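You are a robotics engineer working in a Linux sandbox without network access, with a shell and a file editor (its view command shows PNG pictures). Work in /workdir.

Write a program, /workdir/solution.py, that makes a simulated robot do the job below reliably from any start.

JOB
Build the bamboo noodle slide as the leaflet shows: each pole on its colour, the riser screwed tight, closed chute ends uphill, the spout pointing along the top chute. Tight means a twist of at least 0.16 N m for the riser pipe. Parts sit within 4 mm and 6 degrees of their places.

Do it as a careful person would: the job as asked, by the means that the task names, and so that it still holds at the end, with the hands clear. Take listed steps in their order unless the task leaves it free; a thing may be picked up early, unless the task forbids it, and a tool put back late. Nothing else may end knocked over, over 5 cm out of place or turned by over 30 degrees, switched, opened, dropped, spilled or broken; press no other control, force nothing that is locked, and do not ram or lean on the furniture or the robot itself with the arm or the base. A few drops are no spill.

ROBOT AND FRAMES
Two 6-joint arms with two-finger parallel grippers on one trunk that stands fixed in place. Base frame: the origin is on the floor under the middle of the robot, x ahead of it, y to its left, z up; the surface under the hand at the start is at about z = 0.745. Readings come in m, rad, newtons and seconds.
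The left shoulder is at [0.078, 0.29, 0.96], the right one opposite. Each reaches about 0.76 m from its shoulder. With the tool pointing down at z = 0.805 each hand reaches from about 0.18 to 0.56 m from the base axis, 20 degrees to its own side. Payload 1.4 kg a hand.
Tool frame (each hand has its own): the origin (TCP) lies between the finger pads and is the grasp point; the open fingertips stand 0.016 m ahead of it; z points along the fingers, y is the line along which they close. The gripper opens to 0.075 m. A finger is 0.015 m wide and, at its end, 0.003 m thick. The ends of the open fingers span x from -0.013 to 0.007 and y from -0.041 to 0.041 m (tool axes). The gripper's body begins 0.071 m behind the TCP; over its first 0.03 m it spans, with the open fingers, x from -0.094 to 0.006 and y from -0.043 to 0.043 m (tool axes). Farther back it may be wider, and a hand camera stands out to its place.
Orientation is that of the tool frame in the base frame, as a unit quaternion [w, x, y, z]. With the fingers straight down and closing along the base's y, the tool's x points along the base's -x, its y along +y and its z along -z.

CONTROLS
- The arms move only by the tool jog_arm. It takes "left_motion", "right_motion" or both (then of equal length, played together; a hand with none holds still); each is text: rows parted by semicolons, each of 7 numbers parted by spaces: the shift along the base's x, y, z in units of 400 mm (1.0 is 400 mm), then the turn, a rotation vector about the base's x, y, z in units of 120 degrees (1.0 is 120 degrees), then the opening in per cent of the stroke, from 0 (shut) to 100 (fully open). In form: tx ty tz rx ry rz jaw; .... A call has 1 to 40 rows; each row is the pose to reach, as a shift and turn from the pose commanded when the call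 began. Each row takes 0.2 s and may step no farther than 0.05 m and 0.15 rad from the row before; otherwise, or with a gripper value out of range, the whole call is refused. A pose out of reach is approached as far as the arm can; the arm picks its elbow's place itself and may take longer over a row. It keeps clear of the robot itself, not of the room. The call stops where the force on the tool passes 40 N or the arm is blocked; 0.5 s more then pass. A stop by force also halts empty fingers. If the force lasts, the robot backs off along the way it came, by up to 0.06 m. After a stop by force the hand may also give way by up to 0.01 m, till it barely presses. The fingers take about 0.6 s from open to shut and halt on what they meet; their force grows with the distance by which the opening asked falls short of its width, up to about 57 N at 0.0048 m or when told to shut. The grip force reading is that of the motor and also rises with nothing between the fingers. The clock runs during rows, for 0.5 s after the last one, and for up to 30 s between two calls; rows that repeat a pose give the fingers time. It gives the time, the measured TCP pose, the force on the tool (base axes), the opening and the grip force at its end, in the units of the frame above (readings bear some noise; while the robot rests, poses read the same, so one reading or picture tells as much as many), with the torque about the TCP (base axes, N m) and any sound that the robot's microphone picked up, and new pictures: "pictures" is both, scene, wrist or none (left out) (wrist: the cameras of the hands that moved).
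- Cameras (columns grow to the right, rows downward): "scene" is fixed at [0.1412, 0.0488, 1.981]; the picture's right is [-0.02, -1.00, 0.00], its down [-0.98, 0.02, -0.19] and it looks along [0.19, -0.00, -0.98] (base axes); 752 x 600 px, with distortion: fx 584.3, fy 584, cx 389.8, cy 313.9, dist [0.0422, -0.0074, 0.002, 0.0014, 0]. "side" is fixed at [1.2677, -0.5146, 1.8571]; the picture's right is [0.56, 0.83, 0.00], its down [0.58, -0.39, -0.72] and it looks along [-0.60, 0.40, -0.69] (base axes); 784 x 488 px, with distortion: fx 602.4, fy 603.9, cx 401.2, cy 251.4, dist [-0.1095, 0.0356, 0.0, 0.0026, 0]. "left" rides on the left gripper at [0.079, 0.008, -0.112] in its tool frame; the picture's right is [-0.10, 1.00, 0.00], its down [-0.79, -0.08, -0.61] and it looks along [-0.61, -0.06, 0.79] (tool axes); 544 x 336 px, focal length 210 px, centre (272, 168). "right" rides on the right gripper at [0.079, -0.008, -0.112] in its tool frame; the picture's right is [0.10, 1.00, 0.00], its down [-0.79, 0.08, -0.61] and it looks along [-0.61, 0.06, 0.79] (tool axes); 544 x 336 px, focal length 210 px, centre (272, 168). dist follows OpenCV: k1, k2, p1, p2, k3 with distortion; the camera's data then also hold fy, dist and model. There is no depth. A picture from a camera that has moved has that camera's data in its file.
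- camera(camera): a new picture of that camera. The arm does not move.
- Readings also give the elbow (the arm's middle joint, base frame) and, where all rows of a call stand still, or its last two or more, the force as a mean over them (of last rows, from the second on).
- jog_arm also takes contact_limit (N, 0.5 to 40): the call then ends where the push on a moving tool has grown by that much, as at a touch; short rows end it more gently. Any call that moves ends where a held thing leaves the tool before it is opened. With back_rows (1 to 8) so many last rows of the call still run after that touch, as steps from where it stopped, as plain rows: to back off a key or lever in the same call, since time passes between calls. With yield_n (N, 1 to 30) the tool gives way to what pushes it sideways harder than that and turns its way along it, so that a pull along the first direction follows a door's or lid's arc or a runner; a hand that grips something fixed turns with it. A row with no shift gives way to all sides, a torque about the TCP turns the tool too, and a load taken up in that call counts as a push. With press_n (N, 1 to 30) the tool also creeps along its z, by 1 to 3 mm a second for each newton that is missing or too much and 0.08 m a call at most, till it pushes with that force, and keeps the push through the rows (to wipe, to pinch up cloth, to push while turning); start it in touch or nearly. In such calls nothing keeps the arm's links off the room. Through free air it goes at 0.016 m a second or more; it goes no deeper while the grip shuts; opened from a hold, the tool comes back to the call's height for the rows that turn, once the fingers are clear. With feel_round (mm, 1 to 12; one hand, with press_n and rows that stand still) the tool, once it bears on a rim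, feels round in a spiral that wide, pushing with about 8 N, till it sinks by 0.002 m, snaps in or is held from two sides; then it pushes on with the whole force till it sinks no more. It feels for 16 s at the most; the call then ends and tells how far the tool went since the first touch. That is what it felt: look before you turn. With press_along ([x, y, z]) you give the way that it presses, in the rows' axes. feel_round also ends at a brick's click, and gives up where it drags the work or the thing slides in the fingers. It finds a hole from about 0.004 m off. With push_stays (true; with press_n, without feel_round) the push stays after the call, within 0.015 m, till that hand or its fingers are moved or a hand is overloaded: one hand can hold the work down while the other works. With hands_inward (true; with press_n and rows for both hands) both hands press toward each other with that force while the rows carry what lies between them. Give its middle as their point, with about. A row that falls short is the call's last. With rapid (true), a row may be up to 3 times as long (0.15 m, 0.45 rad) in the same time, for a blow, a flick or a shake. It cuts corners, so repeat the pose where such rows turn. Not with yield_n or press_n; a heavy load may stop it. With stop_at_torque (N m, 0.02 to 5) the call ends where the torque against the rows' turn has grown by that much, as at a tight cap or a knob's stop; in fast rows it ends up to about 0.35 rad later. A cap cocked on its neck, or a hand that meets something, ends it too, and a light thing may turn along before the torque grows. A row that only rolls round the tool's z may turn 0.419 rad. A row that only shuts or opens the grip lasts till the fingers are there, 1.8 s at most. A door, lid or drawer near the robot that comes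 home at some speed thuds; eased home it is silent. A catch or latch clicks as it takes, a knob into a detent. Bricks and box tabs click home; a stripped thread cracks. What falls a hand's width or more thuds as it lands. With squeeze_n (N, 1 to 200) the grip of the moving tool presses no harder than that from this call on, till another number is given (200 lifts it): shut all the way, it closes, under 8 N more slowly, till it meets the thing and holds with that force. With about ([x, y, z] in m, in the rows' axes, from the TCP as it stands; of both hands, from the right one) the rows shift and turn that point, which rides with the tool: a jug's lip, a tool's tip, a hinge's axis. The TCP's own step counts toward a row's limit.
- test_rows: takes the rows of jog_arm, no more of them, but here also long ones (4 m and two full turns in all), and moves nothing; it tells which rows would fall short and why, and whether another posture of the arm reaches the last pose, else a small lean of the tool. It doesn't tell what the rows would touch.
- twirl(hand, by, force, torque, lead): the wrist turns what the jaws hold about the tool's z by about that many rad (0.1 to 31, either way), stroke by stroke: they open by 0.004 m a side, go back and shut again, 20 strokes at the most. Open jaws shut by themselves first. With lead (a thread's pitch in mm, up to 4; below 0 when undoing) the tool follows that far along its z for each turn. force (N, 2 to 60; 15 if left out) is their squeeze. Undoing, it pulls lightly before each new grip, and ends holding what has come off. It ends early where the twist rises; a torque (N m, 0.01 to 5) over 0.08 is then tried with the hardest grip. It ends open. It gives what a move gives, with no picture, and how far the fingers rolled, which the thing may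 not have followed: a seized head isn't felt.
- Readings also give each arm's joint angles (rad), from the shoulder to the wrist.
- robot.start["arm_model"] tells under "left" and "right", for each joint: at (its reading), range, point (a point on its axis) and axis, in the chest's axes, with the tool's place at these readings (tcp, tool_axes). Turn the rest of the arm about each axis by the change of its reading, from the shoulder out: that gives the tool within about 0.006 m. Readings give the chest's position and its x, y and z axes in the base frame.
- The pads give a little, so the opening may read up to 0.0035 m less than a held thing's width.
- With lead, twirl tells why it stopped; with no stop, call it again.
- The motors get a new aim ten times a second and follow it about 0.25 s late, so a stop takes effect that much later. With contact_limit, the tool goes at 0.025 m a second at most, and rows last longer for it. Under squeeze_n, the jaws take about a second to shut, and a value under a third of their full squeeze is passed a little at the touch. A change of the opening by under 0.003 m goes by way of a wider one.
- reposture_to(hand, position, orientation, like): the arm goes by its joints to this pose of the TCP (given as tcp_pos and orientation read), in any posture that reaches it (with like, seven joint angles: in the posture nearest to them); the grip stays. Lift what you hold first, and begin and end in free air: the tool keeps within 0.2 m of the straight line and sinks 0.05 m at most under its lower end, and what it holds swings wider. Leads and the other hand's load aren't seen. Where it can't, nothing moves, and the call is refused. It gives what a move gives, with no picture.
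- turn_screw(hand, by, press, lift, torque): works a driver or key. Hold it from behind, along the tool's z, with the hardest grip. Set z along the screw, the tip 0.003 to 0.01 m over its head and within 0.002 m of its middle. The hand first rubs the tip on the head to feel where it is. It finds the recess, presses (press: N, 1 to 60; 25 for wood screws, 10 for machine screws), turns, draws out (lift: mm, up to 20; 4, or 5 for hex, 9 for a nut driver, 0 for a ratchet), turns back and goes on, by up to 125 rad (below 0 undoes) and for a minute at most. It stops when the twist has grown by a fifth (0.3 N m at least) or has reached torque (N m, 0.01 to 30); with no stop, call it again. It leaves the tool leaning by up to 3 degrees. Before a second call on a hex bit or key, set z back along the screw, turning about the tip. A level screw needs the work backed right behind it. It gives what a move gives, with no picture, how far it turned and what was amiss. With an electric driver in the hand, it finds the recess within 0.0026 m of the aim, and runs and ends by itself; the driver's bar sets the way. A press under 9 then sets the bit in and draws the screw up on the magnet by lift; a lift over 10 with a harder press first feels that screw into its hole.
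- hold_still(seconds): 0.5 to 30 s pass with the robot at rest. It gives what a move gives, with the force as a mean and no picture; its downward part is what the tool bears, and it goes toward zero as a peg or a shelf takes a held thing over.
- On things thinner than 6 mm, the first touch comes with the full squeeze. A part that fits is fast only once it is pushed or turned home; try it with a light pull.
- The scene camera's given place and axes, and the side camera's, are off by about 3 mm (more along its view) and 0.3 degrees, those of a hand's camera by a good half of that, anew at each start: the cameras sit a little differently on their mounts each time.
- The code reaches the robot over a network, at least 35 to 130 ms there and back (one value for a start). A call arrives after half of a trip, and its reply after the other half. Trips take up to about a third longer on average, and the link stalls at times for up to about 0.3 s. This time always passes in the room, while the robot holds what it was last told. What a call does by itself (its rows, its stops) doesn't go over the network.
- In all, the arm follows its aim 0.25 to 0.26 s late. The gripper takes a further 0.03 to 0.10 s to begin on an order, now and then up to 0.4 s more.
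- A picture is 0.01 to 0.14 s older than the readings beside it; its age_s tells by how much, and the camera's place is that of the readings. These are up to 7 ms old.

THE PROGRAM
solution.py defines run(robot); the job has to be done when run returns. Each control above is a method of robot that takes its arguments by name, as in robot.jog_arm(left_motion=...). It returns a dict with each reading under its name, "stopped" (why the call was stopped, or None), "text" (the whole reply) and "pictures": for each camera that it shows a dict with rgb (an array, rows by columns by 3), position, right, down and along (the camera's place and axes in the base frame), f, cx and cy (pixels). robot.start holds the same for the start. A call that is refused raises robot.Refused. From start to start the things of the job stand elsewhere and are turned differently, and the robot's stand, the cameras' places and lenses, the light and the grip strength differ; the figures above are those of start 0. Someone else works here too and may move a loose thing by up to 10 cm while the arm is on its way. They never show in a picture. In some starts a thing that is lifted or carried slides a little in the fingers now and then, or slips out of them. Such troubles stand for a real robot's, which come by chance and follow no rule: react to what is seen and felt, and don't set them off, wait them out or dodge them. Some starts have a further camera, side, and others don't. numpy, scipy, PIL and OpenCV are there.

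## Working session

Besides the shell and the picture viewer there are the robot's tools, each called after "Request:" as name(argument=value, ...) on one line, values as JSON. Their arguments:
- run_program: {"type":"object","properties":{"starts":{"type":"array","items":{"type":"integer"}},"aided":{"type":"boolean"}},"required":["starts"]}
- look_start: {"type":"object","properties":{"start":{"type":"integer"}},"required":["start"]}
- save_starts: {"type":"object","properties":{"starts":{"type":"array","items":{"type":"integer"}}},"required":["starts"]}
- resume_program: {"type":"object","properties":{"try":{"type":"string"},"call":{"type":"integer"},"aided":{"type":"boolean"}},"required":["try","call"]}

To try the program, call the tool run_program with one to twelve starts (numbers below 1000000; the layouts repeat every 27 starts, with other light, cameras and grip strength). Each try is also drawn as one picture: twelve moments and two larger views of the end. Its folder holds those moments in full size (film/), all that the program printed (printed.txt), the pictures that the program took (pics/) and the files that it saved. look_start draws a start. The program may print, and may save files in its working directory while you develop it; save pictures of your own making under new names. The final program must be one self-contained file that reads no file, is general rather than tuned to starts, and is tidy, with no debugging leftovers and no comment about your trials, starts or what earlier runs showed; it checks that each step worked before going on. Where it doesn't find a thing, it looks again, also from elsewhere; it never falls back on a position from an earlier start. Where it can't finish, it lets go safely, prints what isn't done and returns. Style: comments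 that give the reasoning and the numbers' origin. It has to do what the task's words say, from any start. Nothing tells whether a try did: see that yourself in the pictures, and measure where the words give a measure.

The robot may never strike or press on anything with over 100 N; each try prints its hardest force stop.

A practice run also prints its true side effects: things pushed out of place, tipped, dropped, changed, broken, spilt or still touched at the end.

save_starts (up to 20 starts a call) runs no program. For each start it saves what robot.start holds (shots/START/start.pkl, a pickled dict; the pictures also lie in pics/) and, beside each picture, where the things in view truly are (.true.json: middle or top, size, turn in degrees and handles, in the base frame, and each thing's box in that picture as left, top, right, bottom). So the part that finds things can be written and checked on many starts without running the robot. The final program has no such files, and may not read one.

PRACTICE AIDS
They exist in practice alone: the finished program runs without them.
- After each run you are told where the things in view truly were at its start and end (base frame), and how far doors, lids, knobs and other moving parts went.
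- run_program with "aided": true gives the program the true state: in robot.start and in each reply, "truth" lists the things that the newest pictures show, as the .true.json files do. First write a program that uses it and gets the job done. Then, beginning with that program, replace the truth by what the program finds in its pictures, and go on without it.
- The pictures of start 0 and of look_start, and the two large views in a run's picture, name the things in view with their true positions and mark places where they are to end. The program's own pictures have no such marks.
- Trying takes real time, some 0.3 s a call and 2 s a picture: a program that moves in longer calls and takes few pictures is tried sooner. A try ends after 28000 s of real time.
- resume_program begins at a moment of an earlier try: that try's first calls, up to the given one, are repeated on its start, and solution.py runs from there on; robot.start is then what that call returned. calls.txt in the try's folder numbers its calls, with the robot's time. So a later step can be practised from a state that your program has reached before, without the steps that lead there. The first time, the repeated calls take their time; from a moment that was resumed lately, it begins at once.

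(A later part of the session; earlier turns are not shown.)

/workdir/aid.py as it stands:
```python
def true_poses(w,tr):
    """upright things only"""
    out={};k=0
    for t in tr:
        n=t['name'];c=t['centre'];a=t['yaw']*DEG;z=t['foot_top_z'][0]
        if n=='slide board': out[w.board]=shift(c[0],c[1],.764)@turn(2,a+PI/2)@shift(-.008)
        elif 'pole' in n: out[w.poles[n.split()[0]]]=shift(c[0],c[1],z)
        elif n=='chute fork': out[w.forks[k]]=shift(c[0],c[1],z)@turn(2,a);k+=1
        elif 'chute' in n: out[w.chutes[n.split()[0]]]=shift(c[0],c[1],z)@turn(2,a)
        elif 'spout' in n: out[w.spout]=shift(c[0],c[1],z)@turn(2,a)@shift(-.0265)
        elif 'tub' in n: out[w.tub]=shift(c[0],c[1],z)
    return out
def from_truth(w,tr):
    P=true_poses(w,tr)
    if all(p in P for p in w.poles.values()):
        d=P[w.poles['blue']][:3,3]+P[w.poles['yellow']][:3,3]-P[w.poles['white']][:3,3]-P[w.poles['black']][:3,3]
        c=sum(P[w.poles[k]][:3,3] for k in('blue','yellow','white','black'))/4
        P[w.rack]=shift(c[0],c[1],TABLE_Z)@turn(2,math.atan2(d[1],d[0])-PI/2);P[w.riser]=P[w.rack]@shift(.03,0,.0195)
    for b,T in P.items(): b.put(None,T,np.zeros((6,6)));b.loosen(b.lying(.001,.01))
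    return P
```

```bash
cd /workdir; cat m/70_rig.py m/75_hands.py m/80_screw.py
```

```text
# ------------------------------------------------------------------------------------------ moving

class Trouble(Exception):
    """A step did not go as planned."""


class Dropped(Trouble):
    def __init__(self, part):
        super().__init__("the %s has left the fingers" % part.name)
        self.part = part


def paced(arm, postures, stride):
    """Rows along a fine row of postures. None is longer than its stride or than jog_arm allows."""
    T = arm.as_read(postures)
    rows = np.max([span(postures[:-1], postures[1:]) / stride, norm(np.diff(T[:, :3, 3], axis=0)) / 0.045,
                   norm(rotvec(T[1:] @ inv(T[:-1]))) / 0.13], 0)
    time = np.r_[0, np.cumsum(rows + 1e-9)]
    ticks = np.linspace(0, time[-1], math.ceil(time[-1]) + 1)[1:]
    return np.stack([np.interp(ticks, time, joint) for joint in postures.T], -1)


def viewpoints(world, arm, target, near, far, margin, extra=(), through=(), steep=-0.2, count=2000):
    """Postures in free air from which the hand's camera has the point in clear sight."""
    rng = np.random.default_rng(arm.camera.looks)
    x, y = target[:2] - arm.shoulder[:2, 3]
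    tool = aim(math.atan2(y, x) + rng.uniform(-1.5, 1.5, count), rng.uniform(-0.7, 1.4, count),
               rng.uniform(-1.8, 1.8, count) * rng.uniform(0, 1, count))
    # The fingers fill the lower half of the picture.
    ray = unit(np.c_[rng.uniform(-0.6, 0.6, count), rng.uniform(-0.5, -0.2, count), np.ones(count)])
    ray = (tool @ arm.camera.T)[:, :3, :3] @ ray[..., None] * rng.uniform(near, far, (count, 1, 1))
    eye = target - ray[..., 0]
    tool[:, :3, 3] = eye - tool[:, :3, :3] @ arm.camera.T[:3, 3]
    q, ok = arm.solve(tool, 0.15)
    ok &= unit(ray[..., 0])[:, 2] < -steep
    ok[ok] = Room(world, arm, extra=extra).gap(q[ok], arm.opening, load_balls(arm)) > margin
    line = eye[ok, None] + ray[ok, None, :, 0] * np.linspace(0.05, 0.9, 24)[:, None]
    return q[ok][gaps(Room(world, arm, through).opaque, line, 0.0).min(-1) > 0.002]


class Rig:
    """Moves the robot and takes its pictures, and keeps the world up to date with both."""

    def __init__(self, robot):
        self.robot, self.world = robot, World(robot.start)
        self.fixed = [name for name, camera in self.world.cameras.items() if camera.parent is None]

    def shoot(self, name):
        return self.world.view(name, self.robot.camera(camera=name)["pictures"][name])

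    def look(self, *names):
        return [self.world.observe(self.shoot(name)) for name in names]

    def jog(self, arm, postures, **options):
        """Plays the postures. Tells whether a stop that the options ask for has ended that."""
        # The last row is repeated so that the arm is at rest when it is read.
        postures = np.vstack([postures, postures[-1:]])
        while len(postures):
            here, poses = arm.as_read(arm.aimed), arm.as_read(postures[:40])
            turns = rotvec(poses @ inv(here))
            n = max(1, np.cumprod(norm(turns) < 2.6).sum())
            rows = np.c_[(poses[:n, :3, 3] - here[:3, 3]) / 0.4, turns[:n] / (120 * DEG),
                         np.full(n, 100 * arm.opening / STROKE)]
            text = ";".join(" ".join("%.6f" % value for value in row) for row in rows)
            self.reply = self.robot.jog_arm(**{arm.name + "_motion": text}, **options)
            self.world.read(self.reply)
            arm.aimed, postures = postures[n - 1], postures[n:]
            stop = self.reply["stopped"]
            if stop:
                arm.aimed = arm.q
            if arm.load and arm.width < arm.grip.width / 2 - 0.002:
                part, arm.load = arm.load, None
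                part.put(None, part.pose(), np.zeros((6, 6)))
                raise Dropped(part)
            if stop and "stop_at_torque" not in options:
                raise Trouble("the %s arm was stopped: %s" % (arm.name, stop))
            if stop:
                return True
        return False

    def jaws(self, arm, opening, **options):
        arm.opening = min(opening, STROKE)
        self.jog(arm, [arm.aimed], **options)

    def glide(self, arm, T, stride=0.012, **options):
        """Moves the tool along a straight line."""
        start = arm.links(arm.aimed)[6]
        q, ok = arm.solve(np.array([between(start, T, share) for share in np.linspace(0, 1, 17)]), 0.0)
        if not ok[1:].all():
            raise Trouble("a straight move is out of the %s arm's reach" % arm.name)
        return self.jog(arm, paced(arm, q, stride), **options)

    def step(self, arm, T):
        """Glides to T and adds to the command what friction has held the arm back by so far."""
        arm.aimed = arm.q
        self.glide(arm, T)

    def settle(self, arm, T, tolerance):
        for _ in range(3):
            if math.dist(arm.pose()[:3, 3], T[:3, 3]) < tolerance and norm(rotvec(T @ inv(arm.pose()))) < 0.025:
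                break
            self.step(arm, T)

    def travel(self, arm, goal, but=()):
        """Moves to a posture by a way that keeps off everything; slowly where it is narrow."""
        room, load = Room(self.world, arm, but), load_balls(arm)
        opening = arm.width if arm.load else arm.opening
        way = route(room, arm.aimed, goal, opening, load)
        if way is None:
            raise Trouble("the %s arm finds no free way" % arm.name)
        rows = []
        for a, b in zip(way, way[1:]):
            fine = np.linspace(a, b, int(span(a, b) / 0.006) + 2)
            gap = minimum_filter1d(room.gap(fine, opening, load), 9)
            rows += list(paced(arm, fine, np.clip(1.2 * gap[1:], 0.012, 0.05))) + [b] * int(gap[-1] < 0.03)
        self.jog(arm, rows)

    def park(self, arm):
        """Folds the arm to its own side, out of the fixed cameras' sight of the bench."""
        rest = np.array([1.3 * arm.side, -0.6, 2.1, 0.9, 0, 0])
        if span(arm.aimed, rest) > 0.02:
            self.travel(arm, rest)

    def travel_to_any(self, arm, postures):
        for q in postures[:4]:
            if route(Room(self.world, arm), arm.aimed, q, arm.opening, load_balls(arm)) is not None:
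                self.travel(arm, q)
                return True
        return False

    def glance(self, arm, target, near=0.2, far=0.33, through=()):
        """Takes the hand's camera to a place near its present one from which it sees the point."""
        q = viewpoints(self.world, arm, np.asarray(target, float), near, far, 0.035, through=through, steep=0.5)
        moved_there = self.travel_to_any(arm, q[np.argsort(span(arm.q, q))[::max(1, len(q) // 12)]][1:])
        return self.look(arm.name) if moved_there else []
# ---------------------------------------------------------------------------------------- handling

def tally(body, views):
    """Edge points of the body that the pictures confirm, and those that they ought to show."""
    return np.sum([view.seen.get(body, (0, 0)) for view in views], 0)


class Hands(Rig):
    """Takes parts and puts them down."""

    def confirm(self, body, views, slack):
        """Whether the pictures show the body where it is believed, or else within the slack of that."""
        hits, count = tally(body, views)
        if hits >= 0.55 * count:
            return True
        found = refit(self.world, body, views, slack)
        say('refit', body.name, hits, count, found[1:], untwist(inv(body.pose()) @ found.T))
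        if found.edges < max(0.55, hits / count + 0.1):
            return hits >= 0.4 * count
        body.put(body.parent, body.kind.like(found.T, body.pose()), slack / 50)
        for view in views:
            self.world.observe(view)
        return True

    def check_load(self, arm, *others):
        """Looks how the part lies in the fingers now; it can slide along the pads at any time."""
        part = arm.load
        slack = part.own(spread(0.009, 0.001, 0.009, 0.06, 0.15, 0.03), arm.pose())
        part.loosen(slack / 64)
        views = self.look(arm.name, *others)
        say('load', part.name, untwist(part.T @ arm.grip.T), tally(part, views), arm.width)
        return tally(part, views)[1] < 60 or self.confirm(part, views, slack)

    def rise(self, arm):
        """Lifts the hand by RISE, and by the centimetre that it sags where it can reach that."""
        extra = 0.012 * arm.solve(shift(z=RISE + 0.012) @ arm.pose(), 0.02)[1]
        self.glide(arm, shift(z=RISE + extra) @ arm.pose())

    def take(self, part, hold):
        arm, grip, planned = hold.arm, hold.grip, part.pose()

        def tool():
            return part.pose() @ hold.copy @ grip.T

        arm.opening = grip.opening
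        self.travel(arm, arm.solve(shift(*hold.way_in) @ tool())[0])
        part.loosen(part.lying(0.0015, 0.015))
        views = self.look(arm.name)
        say('pregrasp', part.name, tally(part, views), untwist(inv(planned) @ part.pose()))
        if not self.confirm(part, views, part.lying(0.012, 0.2)):
            self.relocate(part, views)
            raise Trouble("the %s is not where it was" % part.name)
        if norm(apply(part.pose(), part.kind.balls[:, :3]) - apply(planned, part.kind.balls[:, :3])).max() > 0.012:
            raise Trouble("the %s has moved" % part.name)
        # It comes in by stages, each of which makes up for the lag of the one before.
        self.step(arm, shift(*0.55 * hold.way_in) @ tool())
        self.look(arm.name)
        self.step(arm, shift(*0.15 * hold.way_in) @ tool())
        self.settle(arm, tool(), 0.0015)
        say('at', untwist(inv(tool()) @ arm.pose()), arm.force)
        if math.dist(arm.pose()[:3, 3], tool()[:3, 3]) > 0.005:
            self.glide(arm, shift(*hold.way_in) @ arm.pose())
            raise Trouble("the hand does not get to the %s" % part.name)
        lies, turned = tool(), wrap(heading(hold.copy), part.kind.period) if part.kind.period else 0.0
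        self.jaws(arm, 0.0, squeeze_n=200)
        say('shut', arm.width, grip.width, arm.force)
        # The pads give by up to 3.5 mm.
        if not -0.005 < arm.width - grip.width < 0.003:
            self.jaws(arm, grip.opening)
            self.glide(arm, shift(*hold.way_in) @ arm.pose())
            part.loosen(part.lying(0.005, 0.1))
            raise Trouble("the %s does not lie well in the fingers" % part.name)
        # Shutting centres the part and squares it to the pads; along the pads it stays as it was.
        off = untwist(inv(arm.pose()) @ lies) * [1, 0, 1, 0, 1, 0]
        part.put(arm, arm.pose() @ twist(off) @ inv(grip.T), np.zeros((6, 6)))
        part.loosen(part.own(spread(0.0012, 0.0004, 0.0012, 0.03, 0.035, 0.04), arm.pose()))
        arm.load, arm.grip, part.site = part, grip, None
        if hold.slide.any():
            self.glide(arm, shift(*hold.slide) @ arm.pose())
        self.rise(arm)
        self.check_load(arm)

    def watch(self, arm, part, site, extra):
        """Brings this arm's camera to where it best tells how the part stands to its site."""
        world = self.world
        bodies = [part, site.support]
        target = apply(site.pose(), (0, 0, site.depth))
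        q = np.vstack([viewpoints(world, arm, target, near, far, 0.03, extra, bodies) for near, far in ((0.13, 0.3), (0.3, 0.5))])[:14]
        A = site.doubt(part) * np.array([1, 1, 0.5, 0.03, 0.03, 0.03 * bool(part.kind.period)])[:, None]
        left = np.array([world.foresee(arm, posture, bodies, A) for posture in q])
        say('watch', len(q), np.sqrt(np.sort(left)[:1]), np.sqrt(np.trace(A @ world.belief.P @ A.T)))
        return self.travel_to_any(arm, q[np.argsort(left)])

    def put(self, part, site, hold):
        world, arm = self.world, hold.arm
        other = world.other(arm)

        def tool(height):
            return shift(z=height) @ site.pose() @ hold.copy @ inv(part.T)

        q, reached = arm.solve(tool(RISE), 0.01)
        if not reached:
            raise Trouble("the %s lies otherwise in the hand than planned" % part.name)
        self.travel(arm, q)
        eyes = [arm.name]
        if site.support is None:
            self.check_load(arm)
            self.step(arm, tool(0.008))
            self.glide(arm, tool(-0.003), 0.005)
        else:
            site.support.loosen(site.support.wobble())
            self.check_load(arm, *self.fixed)
            self.step(arm, tool(site.depth + 0.013))
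            later = [s for T in (tool(0), shift(*hold.way_in) @ tool(0)) for s in arm_solids(arm, arm.solve(T)[0], hold.grip.opening)]
            eyes += [other.name] * self.watch(other, part, site, later)
            self.insert(arm, site, tool, eyes)
        self.release(arm, site, hold.way_in, eyes)

    def insert(self, arm, site, tool, eyes):
        """Lowers the held part into its site. Pegs and pins find their holes from 2 mm off."""
        part = arm.load
        for attempt in range(5):
            if not self.check_load(arm, *eyes[1:]):
                raise Trouble("it cannot be seen how the %s lies in the hand" % part.name)
            self.step(arm, tool(site.depth + 0.008))
            self.look(*eyes)
            # Steps that all lead down keep each joint on one side of its friction.
            for height in (0.0045, 0.002, 0.002, 0.002):
                self.step(arm, tool(site.depth + height))
                say(' step', site.miss(part)[:3, 3] * 1e3)
                if height < 0.003 and norm(site.miss(part)[:2, 3]) < 0.001:
                    break
            A = site.doubt(part)
            say('hover', site.miss(part)[:2, 2] / DEG, np.sqrt(np.diag(A @ self.world.belief.P @ A.T))[:3] * 1e3)
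            self.glide(arm, tool(max(site.depth - 0.011, -0.004)), 0.004)
            say(' first', site.miss(part)[:3, 3] * 1e3, arm.force)
            if site.miss(part)[2, 3] < site.depth - 0.003:
                if site.threaded:
                    return
                self.glide(arm, tool(-0.006), 0.005)
                self.check_load(arm, *eyes[1:])
                say(' down', site.miss(part)[:3, 3] * 1e3, arm.force)
                if site.miss(part)[2, 3] < max(0.003, site.depth / 3):
                    return
            self.glide(arm, tool(site.depth + 0.013))
            site.support.loosen(site.support.wobble())
        raise Trouble("the %s does not go in" % part.name)

    def release(self, arm, site, way_out, eyes):
        part = arm.load
        # The command goes back to where the hand is, or the hand would jump as it opens.
        self.jog(arm, [arm.q])
        at, arm.load = part.kind.like(part.pose(), site.pose()), None
        self.jaws(arm, arm.grip.opening)
        part.put(site.support, at, spread([0.002] * 3, 0.02, 0.02, 0.03))
        part.site = site if site.support else None
        self.glide(arm, shift(*way_out) @ arm.pose())
        views = self.look(*eyes)
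        found = self.confirm(part, views, spread([0.006] * 3, 0.06, 0.06, 0.15))
        m = site.miss(part)
        say('RESULT', part.name, 'site' if site.support else 'station', m[:3, 3] * 1e3, rotvec(m) / DEG, tally(part, views), found)
        if not found:
            self.relocate(part, views)
            raise Trouble("the %s did not stay where it was put" % part.name)

    def relocate(self, body, views):
        """Searches the pictures for a thing that has left its place, first close by."""
        middle = apply(body.pose(), body.kind.shape.middle)[:2]
        body.T = body.site = None
        near = np.maximum(middle - 0.14, BENCH_AREA[0]), np.minimum(middle + 0.14, BENCH_AREA[1])
        views = views + self.look(*self.fixed)
        find(self.world, body, views, rests=body.kind.rests, area=near)
        say('relocate', body.name, middle, body.T is not None and body.pose()[:3, 3])
# ---------------------------------------------------------------------------------------- screwing

def widest_sweep(world, axis):
    """The arm, the grip and the row of headings with which the riser can be turned farthest in one go."""
    kind, yaws, body = world.riser.kind, degrees(-175, 180, 5)[::-1], hand_balls(0.0)[FINGER_COUNT:]
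    grips = [g for g in kind.grips if gaps(kind.solids, apply(g.T, body[:, :3]), body[:, 3]).min() > 0.012]
    best = 0, None, None, None
    for arm in world.arms:
        q, ok = arm.solve(axis @ turn(2, yaws)[:, None] @ np.array([g.T for g in grips]), 0.25)
        ok[ok] = Room(world, arm, [world.riser], alone=True).gap(q[ok], grips[0].opening) > 0.015
        for grip, column in zip(grips, ok.T):
            run = max(np.split(np.arange(len(yaws)), np.flatnonzero(np.diff(column)) + 1), key=lambda k: column[k].sum())
            if column[run].sum() > best[0]:
                best = len(run), arm, grip, yaws[run]
    return best[1:]


class Wrench(Hands):
    """Screws the riser onto its stud, stroke by stroke."""

    def screw(self, site):
        world, riser = self.world, self.world.riser

        def axis():
            return shift(z=site.miss(riser)[2, 3]) @ site.pose()

        arm, grip, yaws = widest_sweep(world, axis())
        say('sweep', arm.name, grip.T[2, 3], np.arccos(-grip.T[2, 2]) / DEG, yaws[[0, -1]] / DEG)
        self.park(world.other(arm))
        arm.opening = grip.opening
        middle = axis() @ turn(2, yaws[len(yaws) // 2]) @ grip.T
        self.travel(arm, arm.solve(middle @ shift(z=-BACK_OFF))[0])
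        self.look(arm.name)
        self.glide(arm, axis() @ turn(2, yaws[len(yaws) // 2]) @ grip.T)

        def swing(turns, drop=0.0, **options):
            tools = shift(z=-drop * np.linspace(0, 1, len(turns))) @ axis() @ turn(2, turns) @ grip.T
            return self.jog(arm, paced(arm, arm.solve(tools)[0], 0.05), **options)

        def state():
            lag = untwist(arm.as_read(arm.aimed)) * 0
            d = arm.as_read(arm.aimed), arm.as_read(arm.q)
            return 'lag', (d[0][:3, 3] - d[1][:3, 3]).round(4) * 1e3, rotvec(d[0] @ inv(d[1])).round(3), 'F', arm.force.round(1), 'M', arm.moment

        swing(yaws[len(yaws) // 2:])
        say('air', *state())
        swing(yaws[::-1])
        self.look(arm.name)
        self.settle(arm, axis() @ turn(2, yaws[0]) @ grip.T, 0.0015)
        swing(yaws)
        say('air', *state())
        self.look(arm.name)
        swing(yaws[::-1])
        self.watch(world.other(arm), riser, site, [s for y in yaws[::6] for s in arm_solids(arm, arm.solve(axis() @ turn(2, y) @ grip.T)[0], 0.05)])
        for stroke in range(STROKES):
            self.settle(arm, axis() @ turn(2, yaws[0]) @ grip.T, 0.0015)
            self.jaws(arm, 0.0, squeeze_n=10)
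            say('stroke', stroke, arm.width, self.reply[arm.name + '_grip_force'], *state())
            swing(yaws, 0.003)
            say('   end', *state())
            self.jaws(arm, grip.opening)
            swing(yaws[::-1])
            riser.loosen(spread(0.0003, 0.0003, 0.001, 0.005, 0.005, 0))
            world.board.loosen(world.board.wobble())
            self.look('left', 'right')
            m = site.miss(riser)
            say('   riser', m[:3, 3] * 1e3, m[:2, 2] / DEG, 'board', world.board.T[:2, 3], heading(world.board.T))
        swing(yaws[:len(yaws) // 2 + 1])
        self.glide(arm, arm.pose() @ shift(z=-BACK_OFF))
```

```bash
cd /workdir; cat m/65_find.py m/85_build.py
```

```text
# ----------------------------------------------------------------------------------------- finding

BENCH_AREA = (0.16, -0.68), (0.82, 0.76)


class Clue:
    """What a picture shows that the known things do not explain."""

    def __init__(self, world, view, but):
        self.view, self.step = view, 2
        self.scenery = world.scenery(but)
        self.depth, paint, _ = (a.astype(np.float32) for a in world.rays(view, self.scenery).image(self.step))
        self.tint = view.tint(view.rgb[::self.step, ::self.step])
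        known = paint > ROBOT
        self.explained = np.maximum(likeness(self.tint, paint.astype(int)) * known, 0.25).astype(np.float32)
        # Paper is nearly as grey as the bench; its print tells it apart.
        light = self.tint[..., 2]
        busy = cv2.blur(np.minimum(np.abs(light - cv2.blur(light, (3, 3))) / 0.06, 1), (7, 7))
        other = cv2.dilate(((paint > BENCH) | (light > 0.9)).astype(np.uint8), np.ones((5, 5)))
        self.gains = {MATERIAL["paper"]: np.where(other, np.float32(-0.2), busy - 0.3)}

    def gain(self, paint):
        if paint not in self.gains:
            self.gains[paint] = cv2.GaussianBlur(likeness(self.tint, paint) - self.explained, (3, 3), 0.6)
        return self.gains[paint]

    def cover(self, shape, poses, count):
        """For each pose: how much better the picture is explained with the shape there, and how much
        of it is in sight. Both count as 1 for a shape that is fully seen and large enough."""
        points, normals, paint, area = shape.scatter(count)
        T = inv(self.view.T) @ poses
        P = apply(T, points)
        facing = -((normals @ np.swapaxes(T[:, :3, :3], 1, 2)) * P).sum(-1)
        pixels = np.maximum(facing, 0) * area * self.view.f[0] ** 2 / np.maximum(P[..., 2], 0.05) ** 3
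        uv = self.view.pixels(P) / self.step
        weight = pixels / (pixels.sum(1, keepdims=True) + 200)
        weight *= self.view.shows(P) & (sample(self.depth, np.round(uv)) > P[..., 2] - 0.012)
        gain = np.zeros(weight.shape)
        for m in set(paint):
            gain[:, paint == m] = sample(self.gain(m), uv[:, paint == m])
        return (weight * gain).sum(1), weight.sum(1)


def fit(world, shape, clues, T, covariance):
    """Moves a shape onto the edges of the pictures: its pose and the counts of Trace.confirmed."""
    taken, counts = np.zeros(6), np.zeros(2)
    for width, reach in ((1, None), (0.4, None), (0, 4), (0, 2.5)):
        at = T @ twist(taken)
        traces = [Trace(world.rays(c.view, [(shape, at)] + c.scenery), 0, shape, at) for c in clues]
        traces = [t for t in traces if t.count >= 8]
        if not traces:
            break
        jacobians = [adjoint(inv(t.view.T) @ at) for t in traces]
        if reach is None:
            # Many poses are tried at first, so that a nearer but wrong edge does not catch the fit.
            steps = np.random.default_rng(0).multivariate_normal(0 * taken, width ** 2 * covariance, 800, method="eigh")
            votes = np.zeros(len(steps))
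            for trace, J in zip(traces, jacobians):
                moves = (steps @ (trace.J[:, :6] @ J).T).astype(np.float32)
                trace.scan(np.clip(2.5 * moves.std() + 1, 2, 25))
                k = slice(None, None, trace.count // 120 + 1)
                miss = (trace.offset[k] - moves[:, k, None]) / (1 + trace.reach / 12)
                votes += (trace.score[k] / (1 + miss ** 2)).max(-1).mean(-1) * trace.count ** 0.5
            T = at @ twist(steps[votes.argmax()])
            continue
        for trace in traces:
            trace.floor[3:6, 3:6] += np.eye(3) * (0.5 / trace.view.f[0]) ** 2
        taken, _, ys = align(traces, jacobians, covariance, taken, reach)
        counts = np.sum([t.confirmed(y) for t, y in zip(traces, ys)], 0)
    return T @ twist(taken), counts


Find = namedtuple("Find", "T merit cover edges")


def search(world, body, views, rests=None, area=BENCH_AREA, kind=None, yaws=None):
    """The pose within the area that explains the pictures best, or None if none is convincing.

    Colours pick a few places out of a grid of all places and turns; edges then decide."""
    kind = kind or body.kind
    shape, clues = kind.shape, [Clue(world, view, [body]) for view in views]
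    others = [s for b in world.known([body]) for s in placed(b.kind.solids, b.pose())]
    step = np.clip(shape.radius / 5, 0.007, 0.018)
    places = np.c_[tuple(grid(*(np.arange(a, b, step) for a, b in zip(*area))))]
    paints = [m for m in set(shape.paint) if shape.areas[shape.paint == m].sum() > 0.2 * shape.areas.sum()]
    guesses = []
    for rest in rests or kind.rests[:1]:
        middle = apply(rest, shape.middle)
        period = 2 * PI if abs(rest[2, 2]) < 0.5 else kind.period
        swing = min(1.3 * step / shape.radius, 0.3) if period else 0.0

        def poses(x):
            return (shift(x[:, 0], x[:, 1], level_under(world, x[:, :2], [body])) @ turn(2, x[:, 2])
                    @ shift(-middle[0], -middle[1]) @ rest)

        def score(x, count):
            return np.concatenate([sum(c.cover(shape, poses(part), count)[0] for c in clues)
                                   for part in np.array_split(x, len(x) // 3000 + 1)])

        # Only places where some picture has the right colour are worth turning the shape at.
        spots, hint = np.c_[places, level_under(world, places, [body]) + middle[2]], np.zeros(len(places))
        for clue in clues:
            P = apply(inv(clue.view.T), spots)
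            best = cv2.dilate(np.max([clue.gain(m) for m in paints], 0), np.ones((3, 3)))
            hint += sample(best, clue.view.pixels(P) / clue.step) * clue.view.shows(P)
        k = np.argsort(-hint)[:1500]
        i, yaw = grid(k[hint[k] > 0.1], np.arange(*yaws or (0, period - 1e-6), swing) if period else [0.0])
        if not len(i):
            continue
        x = np.c_[places[i], yaw]
        x = x[np.argsort(-score(x, 60))[:400]]
        x = x[unlike(x, 2 * step, 2 * swing)[:16]]
        for size in (0.6, 0.3):
            moves = np.unique(np.c_[tuple(grid(*[(-1, 0, 1)] * 3))] * [step, step, swing] * size, axis=0)
            tried = x[:, None] + moves
            scores = score(tried.reshape(-1, 3), 160).reshape(len(x), -1)
            x = tried[np.arange(len(x)), scores.argmax(1)]
        for k in np.argsort(-scores.max(1))[unlike(x[np.argsort(-scores.max(1))], 2 * step, 2 * swing)]:
            T = poses(x[k:k + 1])[0]
            if kind.balls is None or gaps(others, apply(T, kind.balls[:, :3]), kind.balls[:, 3]).min() > -0.014:
                guesses.append((scores[k].max(), T, swing))
    guesses.sort(key=lambda guess: -guess[0])

    def fitted(T, swing):
        A = adjoint(inv(T) @ shift(*apply(T, shape.middle)))
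        return judge(world, shape, clues, T, A @ spread([0.7 * step] * 2, 0.0003, 0.003, 0.003, 0.7 * swing) @ A.T), swing

    finds = [fitted(T, swing) for value, T, swing in guesses[:6] if value > max(0.5 * guesses[0][0], 0.03)]
    if not finds:
        return None
    best, swing = max(finds, key=lambda find: find[0].merit)
    for _ in range(2 if best.edges < 0.8 else 0):
        best = max(best, fitted(best.T, swing)[0], key=lambda find: find.merit)
    return best if best.cover > 0.08 and best.edges > 0.45 else None


def judge(world, shape, clues, T, covariance):
    T, (hits, count) = fit(world, shape, clues, T, covariance)
    gain, sight = np.sum([c.cover(shape, T[None], 300) for c in clues], 0)[:, 0]
    edges = hits / (count + 6)
    return Find(T, max(gain, 0) ** 0.5 * edges ** 2, gain / (sight + 0.15), edges)


def refit(world, body, views, slack):
    """The best pose within the covariance "slack" of the believed one."""
    shape, clues = body.kind.shape, [Clue(world, view, [body]) for view in views]
    poses = body.pose() @ twist(np.random.default_rng(0).multivariate_normal(np.zeros(6), slack, 500, method="eigh"))
    poses = poses[np.argsort(-sum(clue.cover(shape, poses, 200)[0] for clue in clues))[:5]]
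    best = max((judge(world, shape, clues, T, slack / 9) for T in [body.pose(), *poses]), key=lambda find: find.merit)
    return max(best, judge(world, shape, clues, best.T, slack / 25), key=lambda find: find.merit)


def unlike(x, distance, angle):
    """Indices of the rows (x, y, turn) that are not close to an earlier one."""
    close = (norm(x[:, None, :2] - x[:, :2]) < distance) & (np.abs(wrap(x[:, None, 2] - x[:, 2])) <= angle)
    return np.flatnonzero(~np.tril(close, -1).any(1))


def find(world, body, views, **how):
    """Searches for a thing that is not yet known and takes it into the world."""
    found = search(world, body, views, **how) if body.T is None else None
    if found:
        body.put(None, found.T, np.zeros((6, 6)))
        body.loosen(body.lying(0.005, 0.02 + 0.001 / body.kind.shape.radius))
        body.found = found
    return bool(found)


def find_all(world, views):
    """Looks for all that is not yet known, large things first, since they explain most."""
    pipes = {**world.poles, "riser": world.riser}
    slots = {pipes[name]: shift(*at, RACK_THICK) for name, at in RACK_SLOTS.items()}
    full = world.rack.kind.pieces + [moved(T, piece) for pipe, T in slots.items() for piece in pipe.kind.pieces]
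    if find(world, world.rack, views, kind=Kind(full, [])):
        for pipe, T in slots.items():
            pipe.put(world.rack, world.rack.pose() @ T, spread(0.0007, 0.0007, 0.0003, 0.008, 0.008, 0))
    for body in [world.tub, world.strainer] + [world.chutes[s] for s in ("long", "medium", "short")] + [world.spout]:
        find(world, body, views)
    for fork in world.forks:
        if fork.T is None and not find(world, fork, views):
            break
    # The leaflet stands behind the board and faces the robot.
    x, y = world.board.T[:2, 3]
    find(world, world.leaflet, views, area=((x + 0.17, y - 0.35), (x + 0.55, y + 0.35)), yaws=(-0.4, 0.4))
# ---------------------------------------------------------------------------------------- building

def fits(site, part):
    """The task allows 4 mm and 6 degrees; a quarter of that is kept for errors of sight."""
    miss = site.miss(part)
    off = apply(miss, part.kind.shape.middle) - part.kind.shape.middle
    return site.threaded or (norm(off) < 0.003 and norm(rotvec(miss)) < 4.5 * DEG)


class Builder(Wrench):
    """Works through the leaflet, and after each step looks what is left to do."""

    def __init__(self, robot):
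        super().__init__(robot)
        self.steps = self.world.steps = leaflet_steps(self.world)
        self.rng = np.random.default_rng(0)
        self.goal, self.setbacks, self.preparing = None, 0, 3

    def overview(self):
        for arm in self.world.arms:
            self.park(arm)
        return self.look(*self.fixed)

    def survey(self):
        """Finds the things from above, then looks at them from close by, which also trues the arms."""
        world = self.world
        left, right = world.arms
        for arm in world.arms:
            self.park(arm)
        if not find(world, world.board, [self.shoot(name) for name in self.fixed], area=((0.2, -0.25), (0.55, 0.4))):
            raise Trouble("the board is not found")
        find_all(world, self.look(*self.fixed))
        views = self.look(*self.fixed)
        board, rack = world.board.pose(), world.rack.pose()
        for arm, targets in ((left, apply(board, [(0, 0.1, 0.02), (0.05, 0.4, 0.02), (0.22, 0.25, 0.02), (0.2, 0, 0.02)])),
                             (right, [apply(board, (0, -0.1, 0.02)),
                                      *apply(rack, [(-0.2, 0, 0.04), (0, -0.14, 0.03), (0.11, 0, 0.03), (0.05, 0.14, 0.03)])])):
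            for target in targets:
                views += self.glance(arm, target, far=0.4)
            self.park(arm)
        find_all(world, views)
        world.surveying = False
        say('missing', [b.name for b in world.things if b.T is None])

    def hunt(self, part):
        """Searches for a missing part: from above, then by hand, first where nothing could be seen."""
        world, views = self.world, self.overview()
        cells = np.c_[tuple(grid(*(np.arange(a + 0.03, b, 0.03) for a, b in zip(*BENCH_AREA))))]
        cells = np.c_[cells, level_under(world, cells) + 0.015]
        want = np.ones(len(cells))
        fresh = views
        for _ in range(12):
            if find(world, part, fresh) or find(world, part, views[-6:], rests=part.kind.rests):
                return
            for view in fresh:
                P = apply(inv(view.T), cells)
                want[view.shows(P) & (world.rays(view, world.scenery()).at(view.pixels(P))[0] > P[:, 2] - 0.01)] *= 0.2
            near = norm(cells[:, None] - cells) < 0.05
            k = np.argmax(near @ want * np.exp(-(norm(cells - world.board.T[:3, 3]) / 0.4) ** 4))
            want[near[k]] *= 0.3
            arm = world.arms[cells[k, 1] < world.board.T[1, 3]]
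            self.park(world.other(arm))
            fresh = self.glance(arm, cells[k], far=0.4)
            say('hunt', part.name, cells[k], len(fresh))
            views += fresh
        raise Trouble("the %s is not found" % part.name)

    def examine(self, body):
        """Looks at a thing from close by, and searches for it if it is not there."""
        world = self.world
        middle = apply(body.pose(), body.kind.shape.middle)
        body.loosen(body.wobble())
        for arm in sorted(world.arms, key=lambda arm: math.dist(arm.shoulder[:3, 3], middle)):
            self.park(world.other(arm))
            views = self.glance(arm, middle, 0.16, 0.3, [body])
            if views:
                say('examine', body.name, tally(body, views))
                if not self.confirm(body, views, body.lying(0.012, 0.15) + 25 * body.wobble()):
                    self.relocate(body, views)
                return

    def inspect(self):
        """Looks from above whether all is still where it was."""
        views = self.overview()
        low = []
        for body in self.world.known():
            hits, count = tally(body, views)
            if hits < 0.5 * count:
                low.append('%s %d/%d' % (body.name, hits, count))
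            if count > 20 and hits < 0.25 * count and body is not self.world.leaflet:
                self.examine(body)
        say('inspect', low)

    def open_sites(self):
        """What is left of the first step that is not done."""
        for step in self.steps:
            todo = [(site, parts) for site, parts in step if not any(p.site is site and fits(site, p) for p in parts)]
            if todo:
                return todo
        return []

    def choose(self, todo):
        """The next transfer, and the site that it serves."""
        world, whim = self.world, 0.4 * min(self.setbacks, 4)
        for site, parts in todo:
            free = [p for p in parts if p.site is site] or [p for p in parts if p.site is None]
            if all(p.T is None for p in free):
                self.hunt(free[0])
            free = [p for p in free if p.T is not None]
            for regrip in (False, True):
                moves = [m for p in free for m in [next_move(world, p, site, self.rng, whim, regrip=regrip)] if m]
                best = min(moves, key=lambda move: move.cost, default=None)
                if best and (best.cost < REGRIP or regrip):
                    return best, site
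        raise Trouble("no hand can bring the %s to its place" % todo[0][1][0].name)

    def prepare(self):
        """A move of the spout to where it can be taken from at the end, and that place; or None.

        The finished slide stands between the arms, so a part has to change sides before it is built."""
        world, (site, (spout,)) = self.world, self.steps[-1][0]
        if spout.T is None or self.preparing == 0:
            return None
        self.preparing -= 1
        busy = [s._replace(pad=0.02) for b in world.known([spout]) for s in placed(b.kind.solids, b.pose())]
        spots = [spot for _, spot in zip(range(400), stations(world, spout, spout.kind.rests[:1], self.rng, busy))]
        with as_built(self.steps[:-1]):
            final = holds(world, spout, site, all_offers(world, spout, self.rng))
            here = holds(world, spout, Site(None, spout.pose(), 0.0), final)
            ups = [] if here and here[0].cost < final[0].cost + 1 else [
                (up.cost, spot) for spot in spots for up in holds(world, spout, spot, final)[:1]]
        ups.sort(key=lambda up: up[0])
        ways = [(2 * cost + move.cost, move, spot) for k, (cost, spot) in enumerate(ups)
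                for move in [next_move(world, spout, spot, self.rng, regrip=k < 2)] if move]
        if not ways:
            self.preparing = 0
            return None
        return min(ways, key=lambda way: way[0])[1:]

    def advance(self):
        """Does one transfer. Tells whether there was anything left to do."""
        world = self.world
        part = next((arm.load for arm in world.arms if arm.load), None)
        if part is None:
            self.inspect()
            mark(world, 'cycle')
            todo = self.open_sites()
            if not todo or todo[0][0].tries > 5:
                return False
            move, self.goal = self.prepare() or self.choose(todo)
            part, h = move.part, move.hold.before
            say('PLAN', part.name, h.arm.name, 'direct' if move.site is self.goal else move.site.local[:3, 3], '%.2f' % move.cost, h.grip.T[:3, 3], h.grip.T[:3, 2], h.grip.width)
            self.park(world.other(move.hold.arm))
            self.take(part, move.hold.before)
        # The way on is planned afresh for the grip as it has turned out.
        move = next_move(world, part, self.goal, self.rng, direct=self.setbacks != 2)
        if move is None:
            raise Trouble("there is no place for the %s" % part.name)
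        say('then', 'direct' if move.site is self.goal else move.site.local[:3, 3], '%.2f' % move.cost)
        self.goal.tries += 1
        self.put(part, move.site, move.hold)
        if move.site.threaded:
            self.screw(move.site)
        if move.site is self.goal:
            self.setbacks = 0
        return True

    def build(self):
        while self.setbacks < 4:
            try:
                if not self.advance():
                    return
            except Trouble as trouble:
                say('TROUBLE', trouble)
                print(trouble)
                self.setbacks += 1
                if isinstance(trouble, Dropped):
                    self.relocate(trouble.part, [])
```

```bash
cd /workdir; ls runs/016_start0 | head -20; cat runs/016_start0/log.txt | cut -c1-220 | head -40; cat rec.py; cat dry.py; cat ed.py; cat dev.py
```

```text
calls.txt
film
film.png
log.txt
pics
printed.txt
solution.py
trace.pkl
[203 466s] 0 0.0 0.0497 Mz 0.04 -0.01 0.07 0.09 0.06 0.06 0.02 0.02 0.10 F 1 3 3 3 2 1 3 5 lag [ 0.006 -0.002 -0.002]
[207 470s]     [-0.1855 -1.0167  0.9141] [0.3304 0.1514] 0.0250
[216 481s] 0 0.0 0.0497 Mz -0.01 0.02 0.00 0.01 -0.02 0.06 0.04 0.03 0.05 F 3 3 2 2 2 2 2 2 lag [ 0.003  0.009 -0.007]
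[220 485s]     [-0.1159 -0.8334  0.8223] [0.3304 0.1513] 0.0251
[229 498s] 10 6.3 0.0308 Mz -0.04 0.01 0.11 0.23 0.10 0.09 0.19 0.09 0.05 F 2 2 2 5 1 3 3 2 lag [ 0.002  0.009 -0.015]
[233 503s]     [-0.0555 -0.7618  0.8034] [0.3305 0.1513] 0.0251
[243 516s] 20 16.9 0.0306 Mz -0.06 0.11 0.18 0.32 0.23 0.14 0.35 0.25 0.12 F 3 3 5 4 5 3 6 2 lag [ 0.001  0.007 -0.025]
[247 521s]     [ 0.0113 -0.7639  0.4624] [0.3303 0.1513] 0.0255
[256 534s] 30 25.6 0.0306 Mz 0.05 0.13 0.26 0.52 0.22 0.24 0.50 0.21 0.24 F 4 5 5 4 4 3 2 3 lag [ 0.003  0.015 -0.023]
[260 538s]     [ 0.0041 -0.7733  0.4985] [0.3299 0.1516] 0.0281
[269 552s] 40 32.7 0.0306 Mz -0.08 0.29 0.25 0.64 0.26 0.24 0.55 0.13 0.34 F 3 4 7 4 4 4 2 4 lag [ 0.002  0.008 -0.024]
[273 556s]     [-0.0851 -0.7416  0.4673] [0.3289 0.1522] 0.0333
[282 567s] 200 57.1 0.0297 Mz -0.12 0.44 0.50 1.06 0.43 0.61 0.90 0.67 0.60 F 7 6 8 3 5 7 5 5 lag [-0.009  0.016 -0.043]
[286 572s]     [-0.0462 -0.733   0.4518] [0.3289 0.1522] 0.0333
[297 585s] 0 1.8 0.0499 Mz 0.03 0.03 0.04 0.09 0.05 0.11 0.08 0.10 0.08 F 3 1 3 1 3 7 6 6 lag [ 0.011 -0.026 -0.003]
[301 589s]     [-0.0125 -0.7275  0.4401] [0.3289 0.1522] 0.0333
[310 601s] 200 49.6 0.0276 Mz 0.13 0.34 0.16 0.78 0.48 0.16 0.20 0.02 0.25 F 3 4 6 6 6 6 6 5 lag [-0.024 -0.034 -0.061]
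[314 606s]     [ 0.5922 -1.2636  4.6477] [0.3304 0.1517] 0.0275
[326 622s] 15 43.7 0.0000 Mz -0.09 0.01 0.05 0.04 0.05 0.05 0.03 0.04 0.04 F 2 5 3 3 1 2 2 3 lag [0.004 0.011 0.001]
[330 628s]     [ 1.0071 -1.3718  5.2994] [0.3314 0.1512] 0.0244
[330 628s] real 146 s, robot calls 141 s, 20 pics
# ---- development recorder
import pickle,time,os,base64,zlib
np.set_printoptions(precision=4,suppress=True,linewidth=170,legacy='1.25')
import re
def snap(w):
    nodes=w.belief.nodes;ix=lambda n:None if n is None else nodes.index(n);out=[]
    for n in nodes:
        d={k:v for k,v in n.__dict__.items() if k not in('belief','kind','parent','load','camera','index','found','lens','site')}
        if d.get('grip') is not None: d['grip']=tuple(d['grip'])
        for k in('parent','load'):
            if hasattr(n,k): d['@'+k]=ix(getattr(n,k))
        if getattr(n,'site',None): d['#site']=(ix(n.site.support),n.site.local)
        out.append(d)
    return zlib.compress(pickle.dumps((w.belief.P.astype(np.float64),out,{k:v for k,v in w.__dict__.items() if isinstance(v,(bool,int,float,str))})),1)
def restore(w,s):
    P,out,misc=pickle.loads(zlib.decompress(s));w.belief.P=P;nodes=w.belief.nodes;w.__dict__.update(misc)
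    for n,d in zip(nodes,out):
        for k,v in d.items():
            if k[0]=='@': setattr(n,k[1:],None if v is None else nodes[v])
            elif k=='grip' and v is not None: n.grip=Grip(*v)
            elif k=='#site': n.site=min((s for st in getattr(w,'steps',None) or leaflet_steps(w) for s,_ in st if s.support is nodes[v[0]]),key=lambda s:np.abs(s.local-v[1]).sum())
            else: setattr(n,k,v)
def overlay(w,view,sc=2,text=''):
    im=cv2.resize((255*(view.rgb[:,:,::-1]/255)**.7).astype(np.uint8),None,fx=sc,fy=sc,interpolation=cv2.INTER_CUBIC)
    sh=w.scenery();rays=w.rays(view,sh)
    for i,(s,T) in enumerate(sh):
        t=Trace(rays,i,s,T)
        if t.count:
            t.scan(2);ok=(np.minimum(2.5*t.score,1)*np.exp(-(t.offset/1.3)**2)).max(1)>.4
            for u,o,tl in zip(t.uv,ok,t.telling): cv2.circle(im,tuple(int(v) for v in((u+.5)*sc-.5)*16),12,(255,255,0) if o else (255,0,255) if tl else (160,160,160),-1,cv2.LINE_AA,4)
    cv2.putText(im,text,(4,14),0,.5,(0,255,255),1)
    return im
class Spy:
    """counts calls and logs them"""
    def __init__(s,robot,n=0):
        s._r=robot;s.n=n;s.start=robot.start;s.Refused=robot.Refused;s.t0=time.time();s.tr=0;s.f=open('trace.pkl','wb');s.rig=None;s.clock=0;s.pics=0
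    def put(s,*a): pickle.dump(a,s.f);s.f.flush()
    def __getattr__(s,k):
        def f(**kw):
            t=time.time();r=getattr(s._r,k)(**kw);s.tr+=time.time()-t;s.n+=1;s.clock=r.get('clock',s.clock);s.pics+=len(r.get('pictures') or ())
            s.put('call',s.n,k,kw,{a:b for a,b in r.items() if a not in('pictures','scene','side','left','right')})
            if k!='camera':
                t=[l for l in r['text'].split('\n') if not l.startswith(('clock','left_','right_','left joints','right joints','chest','truth'))]
                if t or r['stopped']: note('   [%d]'%s.n,k,{a:b for a,b in kw.items() if 'motion' not in a},'|'.join(t)[:300],'STOP:' if r['stopped'] else '',r['stopped'] or '')
            return r
        return f
def spy_on(robot,n=0):
    global SPY
    SPY=Spy(robot,n);old=World.observe
    def observe(w,view):
        before=snap(w);v=old(w,view);SPY.put('look',SPY.n,view.camera.name,before,snap(w),{b.name+str(b.index.start):c for b,c in v.seen.items()});return v
    World.observe=observe
    return SPY
LOG=[]
def note(*a):
    if not LOG: LOG.append(open('log.txt','w'))
    print(re.sub(r'(\d\.\d{4})\d+',r'\1',' '.join(map(str,a))),file=LOG[0],flush=True)
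def say(*a): note('[%d %.0fs]'%(SPY.n,SPY.clock),*a)
def mark(w,tag): SPY.put('mark',SPY.n,tag,snap(w));say('MARK',tag)
def done(): say('real %.0f s, robot calls %.0f s, %d pics'%(time.time()-SPY.t0,SPY.tr,SPY.pics))
"""dry run: perfect kinematics, no pictures"""
exec(open('/workdir/dev.py').read())
import traceback
STROKES=2
class Fake:
    def __init__(s,st): s.start=st;s.n=0;s.clock=0;s.t0=time.time();s.tr=0;s.pics=0
    def put(s,*a): pass
class Blind:
    seen={}
class Dry(Builder):
    def look(s,*names): SPY.pics+=len(names);return [Blind() for n in names]
    def jog(s,arm,postures,**o):
        assert np.isfinite(postures).all()
        SPY.n+=1;SPY.clock+=.7+.2*len(postures);arm.q=arm.aimed=np.array(postures[-1]);s.reply={arm.name+'_grip_force':0}
        room=Room(s.world,arm)
        arm.width=arm.opening or (arm.grip.width if arm.load else s.next_width)
        return False
    def take(s,part,hold): s.next_width=hold.grip.width;super().take(part,hold)
    def release(s,arm,site,*a):
        p=arm.load;super().release(arm,site,*a);p.put(site.support,site.pose(),np.zeros((6,6)))
    def hunt(s,p): raise Trouble('hunt')
for s in map(int,sys.argv[1:]):
    st=loadstart(s);SPY=Fake(st);b=Dry(SPY);w=b.world=layout(s);b.steps=w.steps=leaflet_steps(w);lines=[]
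    def note(*a): lines.append(re.sub(r'(\d\.\d{4})\d+',r'\1',' '.join(map(str,a))))
    import builtins;P=builtins.print;print=lambda *a:None
    for c in w.cameras: w.view(c,st['pictures'][c])
    for a in w.arms: a.load=None;a.opening=a.width=STROKE
    for t in w.things: t.site=None
    t=time.time()
    import signal;signal.signal(signal.SIGALRM,lambda *a:1/0);signal.alarm(200)
    try: b.build()
    except Exception: P(traceback.format_exc())
    open('v/dry%d.txt'%s,'w').write('\n'.join(lines))
    P(s,'%ds cpu, %d calls %d s sim %d pics, %d transfers'%(time.time()-t,SPY.n,SPY.clock,SPY.pics,sum('RESULT' in l for l in lines)),'left:',[p[0].name for _,p in b.open_sites()],[l for l in lines if 'TROUBLE' in l],flush=True)
def edit(f,*pairs):
    f='/workdir/m/'+[x for x in __import__('os').listdir('/workdir/m') if x.startswith(str(f))][0] if isinstance(f,int) else f
    s=open(f).read()
    for a,b in pairs:
        if isinstance(a,tuple):
            assert s.count(a[0])==1,(f,a,s.count(a[0]));i=s.index(a[0]);j=s.index(a[1],i) if a[1] else len(s);s=s[:i]+b+s[j:];continue
        assert s.count(a)==1,(f,a,s.count(a))
        s=s.replace(a,b)
    open(f,'w').write(s)
import glob,pickle,json,time,sys
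for f in sorted(glob.glob('/workdir/m/[1-8]*.py')): exec(compile(open(f).read(),f,'exec'))
exec(open('/workdir/rec.py').read());exec(open('/workdir/aid.py').read())
def loadstart(s): return pickle.load(open(f'/workdir/shots/{s}/start.pkl','rb'))
def truth(s):
    T={}
    for f in glob.glob(f'/workdir/shots/{s}/pics/*.true.json'):
        for t in json.load(open(f))['things']: T[(t['name'],tuple(t['centre']))]=t
    return list(T.values())
def sheet(ims,cols,out='/workdir/v/m.png'):
    h=max(i.shape[0] for i in ims);w=max(i.shape[1] for i in ims);W=np.zeros((h*((len(ims)+cols-1)//cols),w*cols,3),np.uint8)
    for k,i in enumerate(ims): W[k//cols*h:k//cols*h+i.shape[0],k%cols*w:k%cols*w+i.shape[1]]=i
    cv2.imwrite(out,W)

import functools
@functools.cache
def trace(run):
    f=open(glob.glob('/workdir/runs/'+run+'*/trace.pkl')[0],'rb');out=[]
    while True:
        try: out.append(pickle.load(f))
        except Exception: return out
def rundir(run): return glob.glob('/workdir/runs/'+run+'*')[0]
_P={}
def pic(run,n,cam):
    if (run,cam) not in _P:
        calls=[e[1] for e in trace(run) if e[0]=='call' and e[2]=='camera' and e[3]['camera']==cam]
        fs=sorted(glob.glob('%s/pics/*_%s.png'%(rundir(run),cam)),key=lambda f:int(f.split('/')[-1].split('_')[0]))
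        _P[run,cam]=dict(zip(calls,fs[len(fs)-len(calls):]))
    p=_P[run,cam][max(k for k in _P[run,cam] if k<=n)][:-4];d=json.load(open(p+'.json'));d['rgb']=cv2.imread(p+'.png')[:,:,::-1];return d
def world_of(run,s):
    st=loadstart(int(rundir(run).split('start')[-1].split('_')[0])%27)
    P,out,_=pickle.loads(zlib.decompress(s))
    if not any(d['name']=='side' for d in out): del st['pictures']['side']
    w=World(st);restore(w,s);return w
def view_of(w,run,e):
    v=View(pic(run,e[1],e[2]),w.cameras[e[2]]);v.robot=w.robot_shapes(v.camera);return v
def layout(s):
    w=World(loadstart(s));restore(w,pickle.load(open('/workdir/worlds.pkl','rb'))[s]);w.surveying=False;B=w.board.T
    if w.leaflet.T is None or s==14: w.leaflet.put(None,shift(B[0,3]+.29,B[1,3],TABLE_Z),np.zeros((6,6)))
    if w.strainer.T is None: w.strainer.put(None,shift(B[0,3]+.24,B[1,3]+.3,TABLE_Z),np.zeros((6,6)))
    for a in w.arms: a.q=a.aimed=np.array([1.3*a.side,-.6,2.1,.9,0,0])
    return w
```

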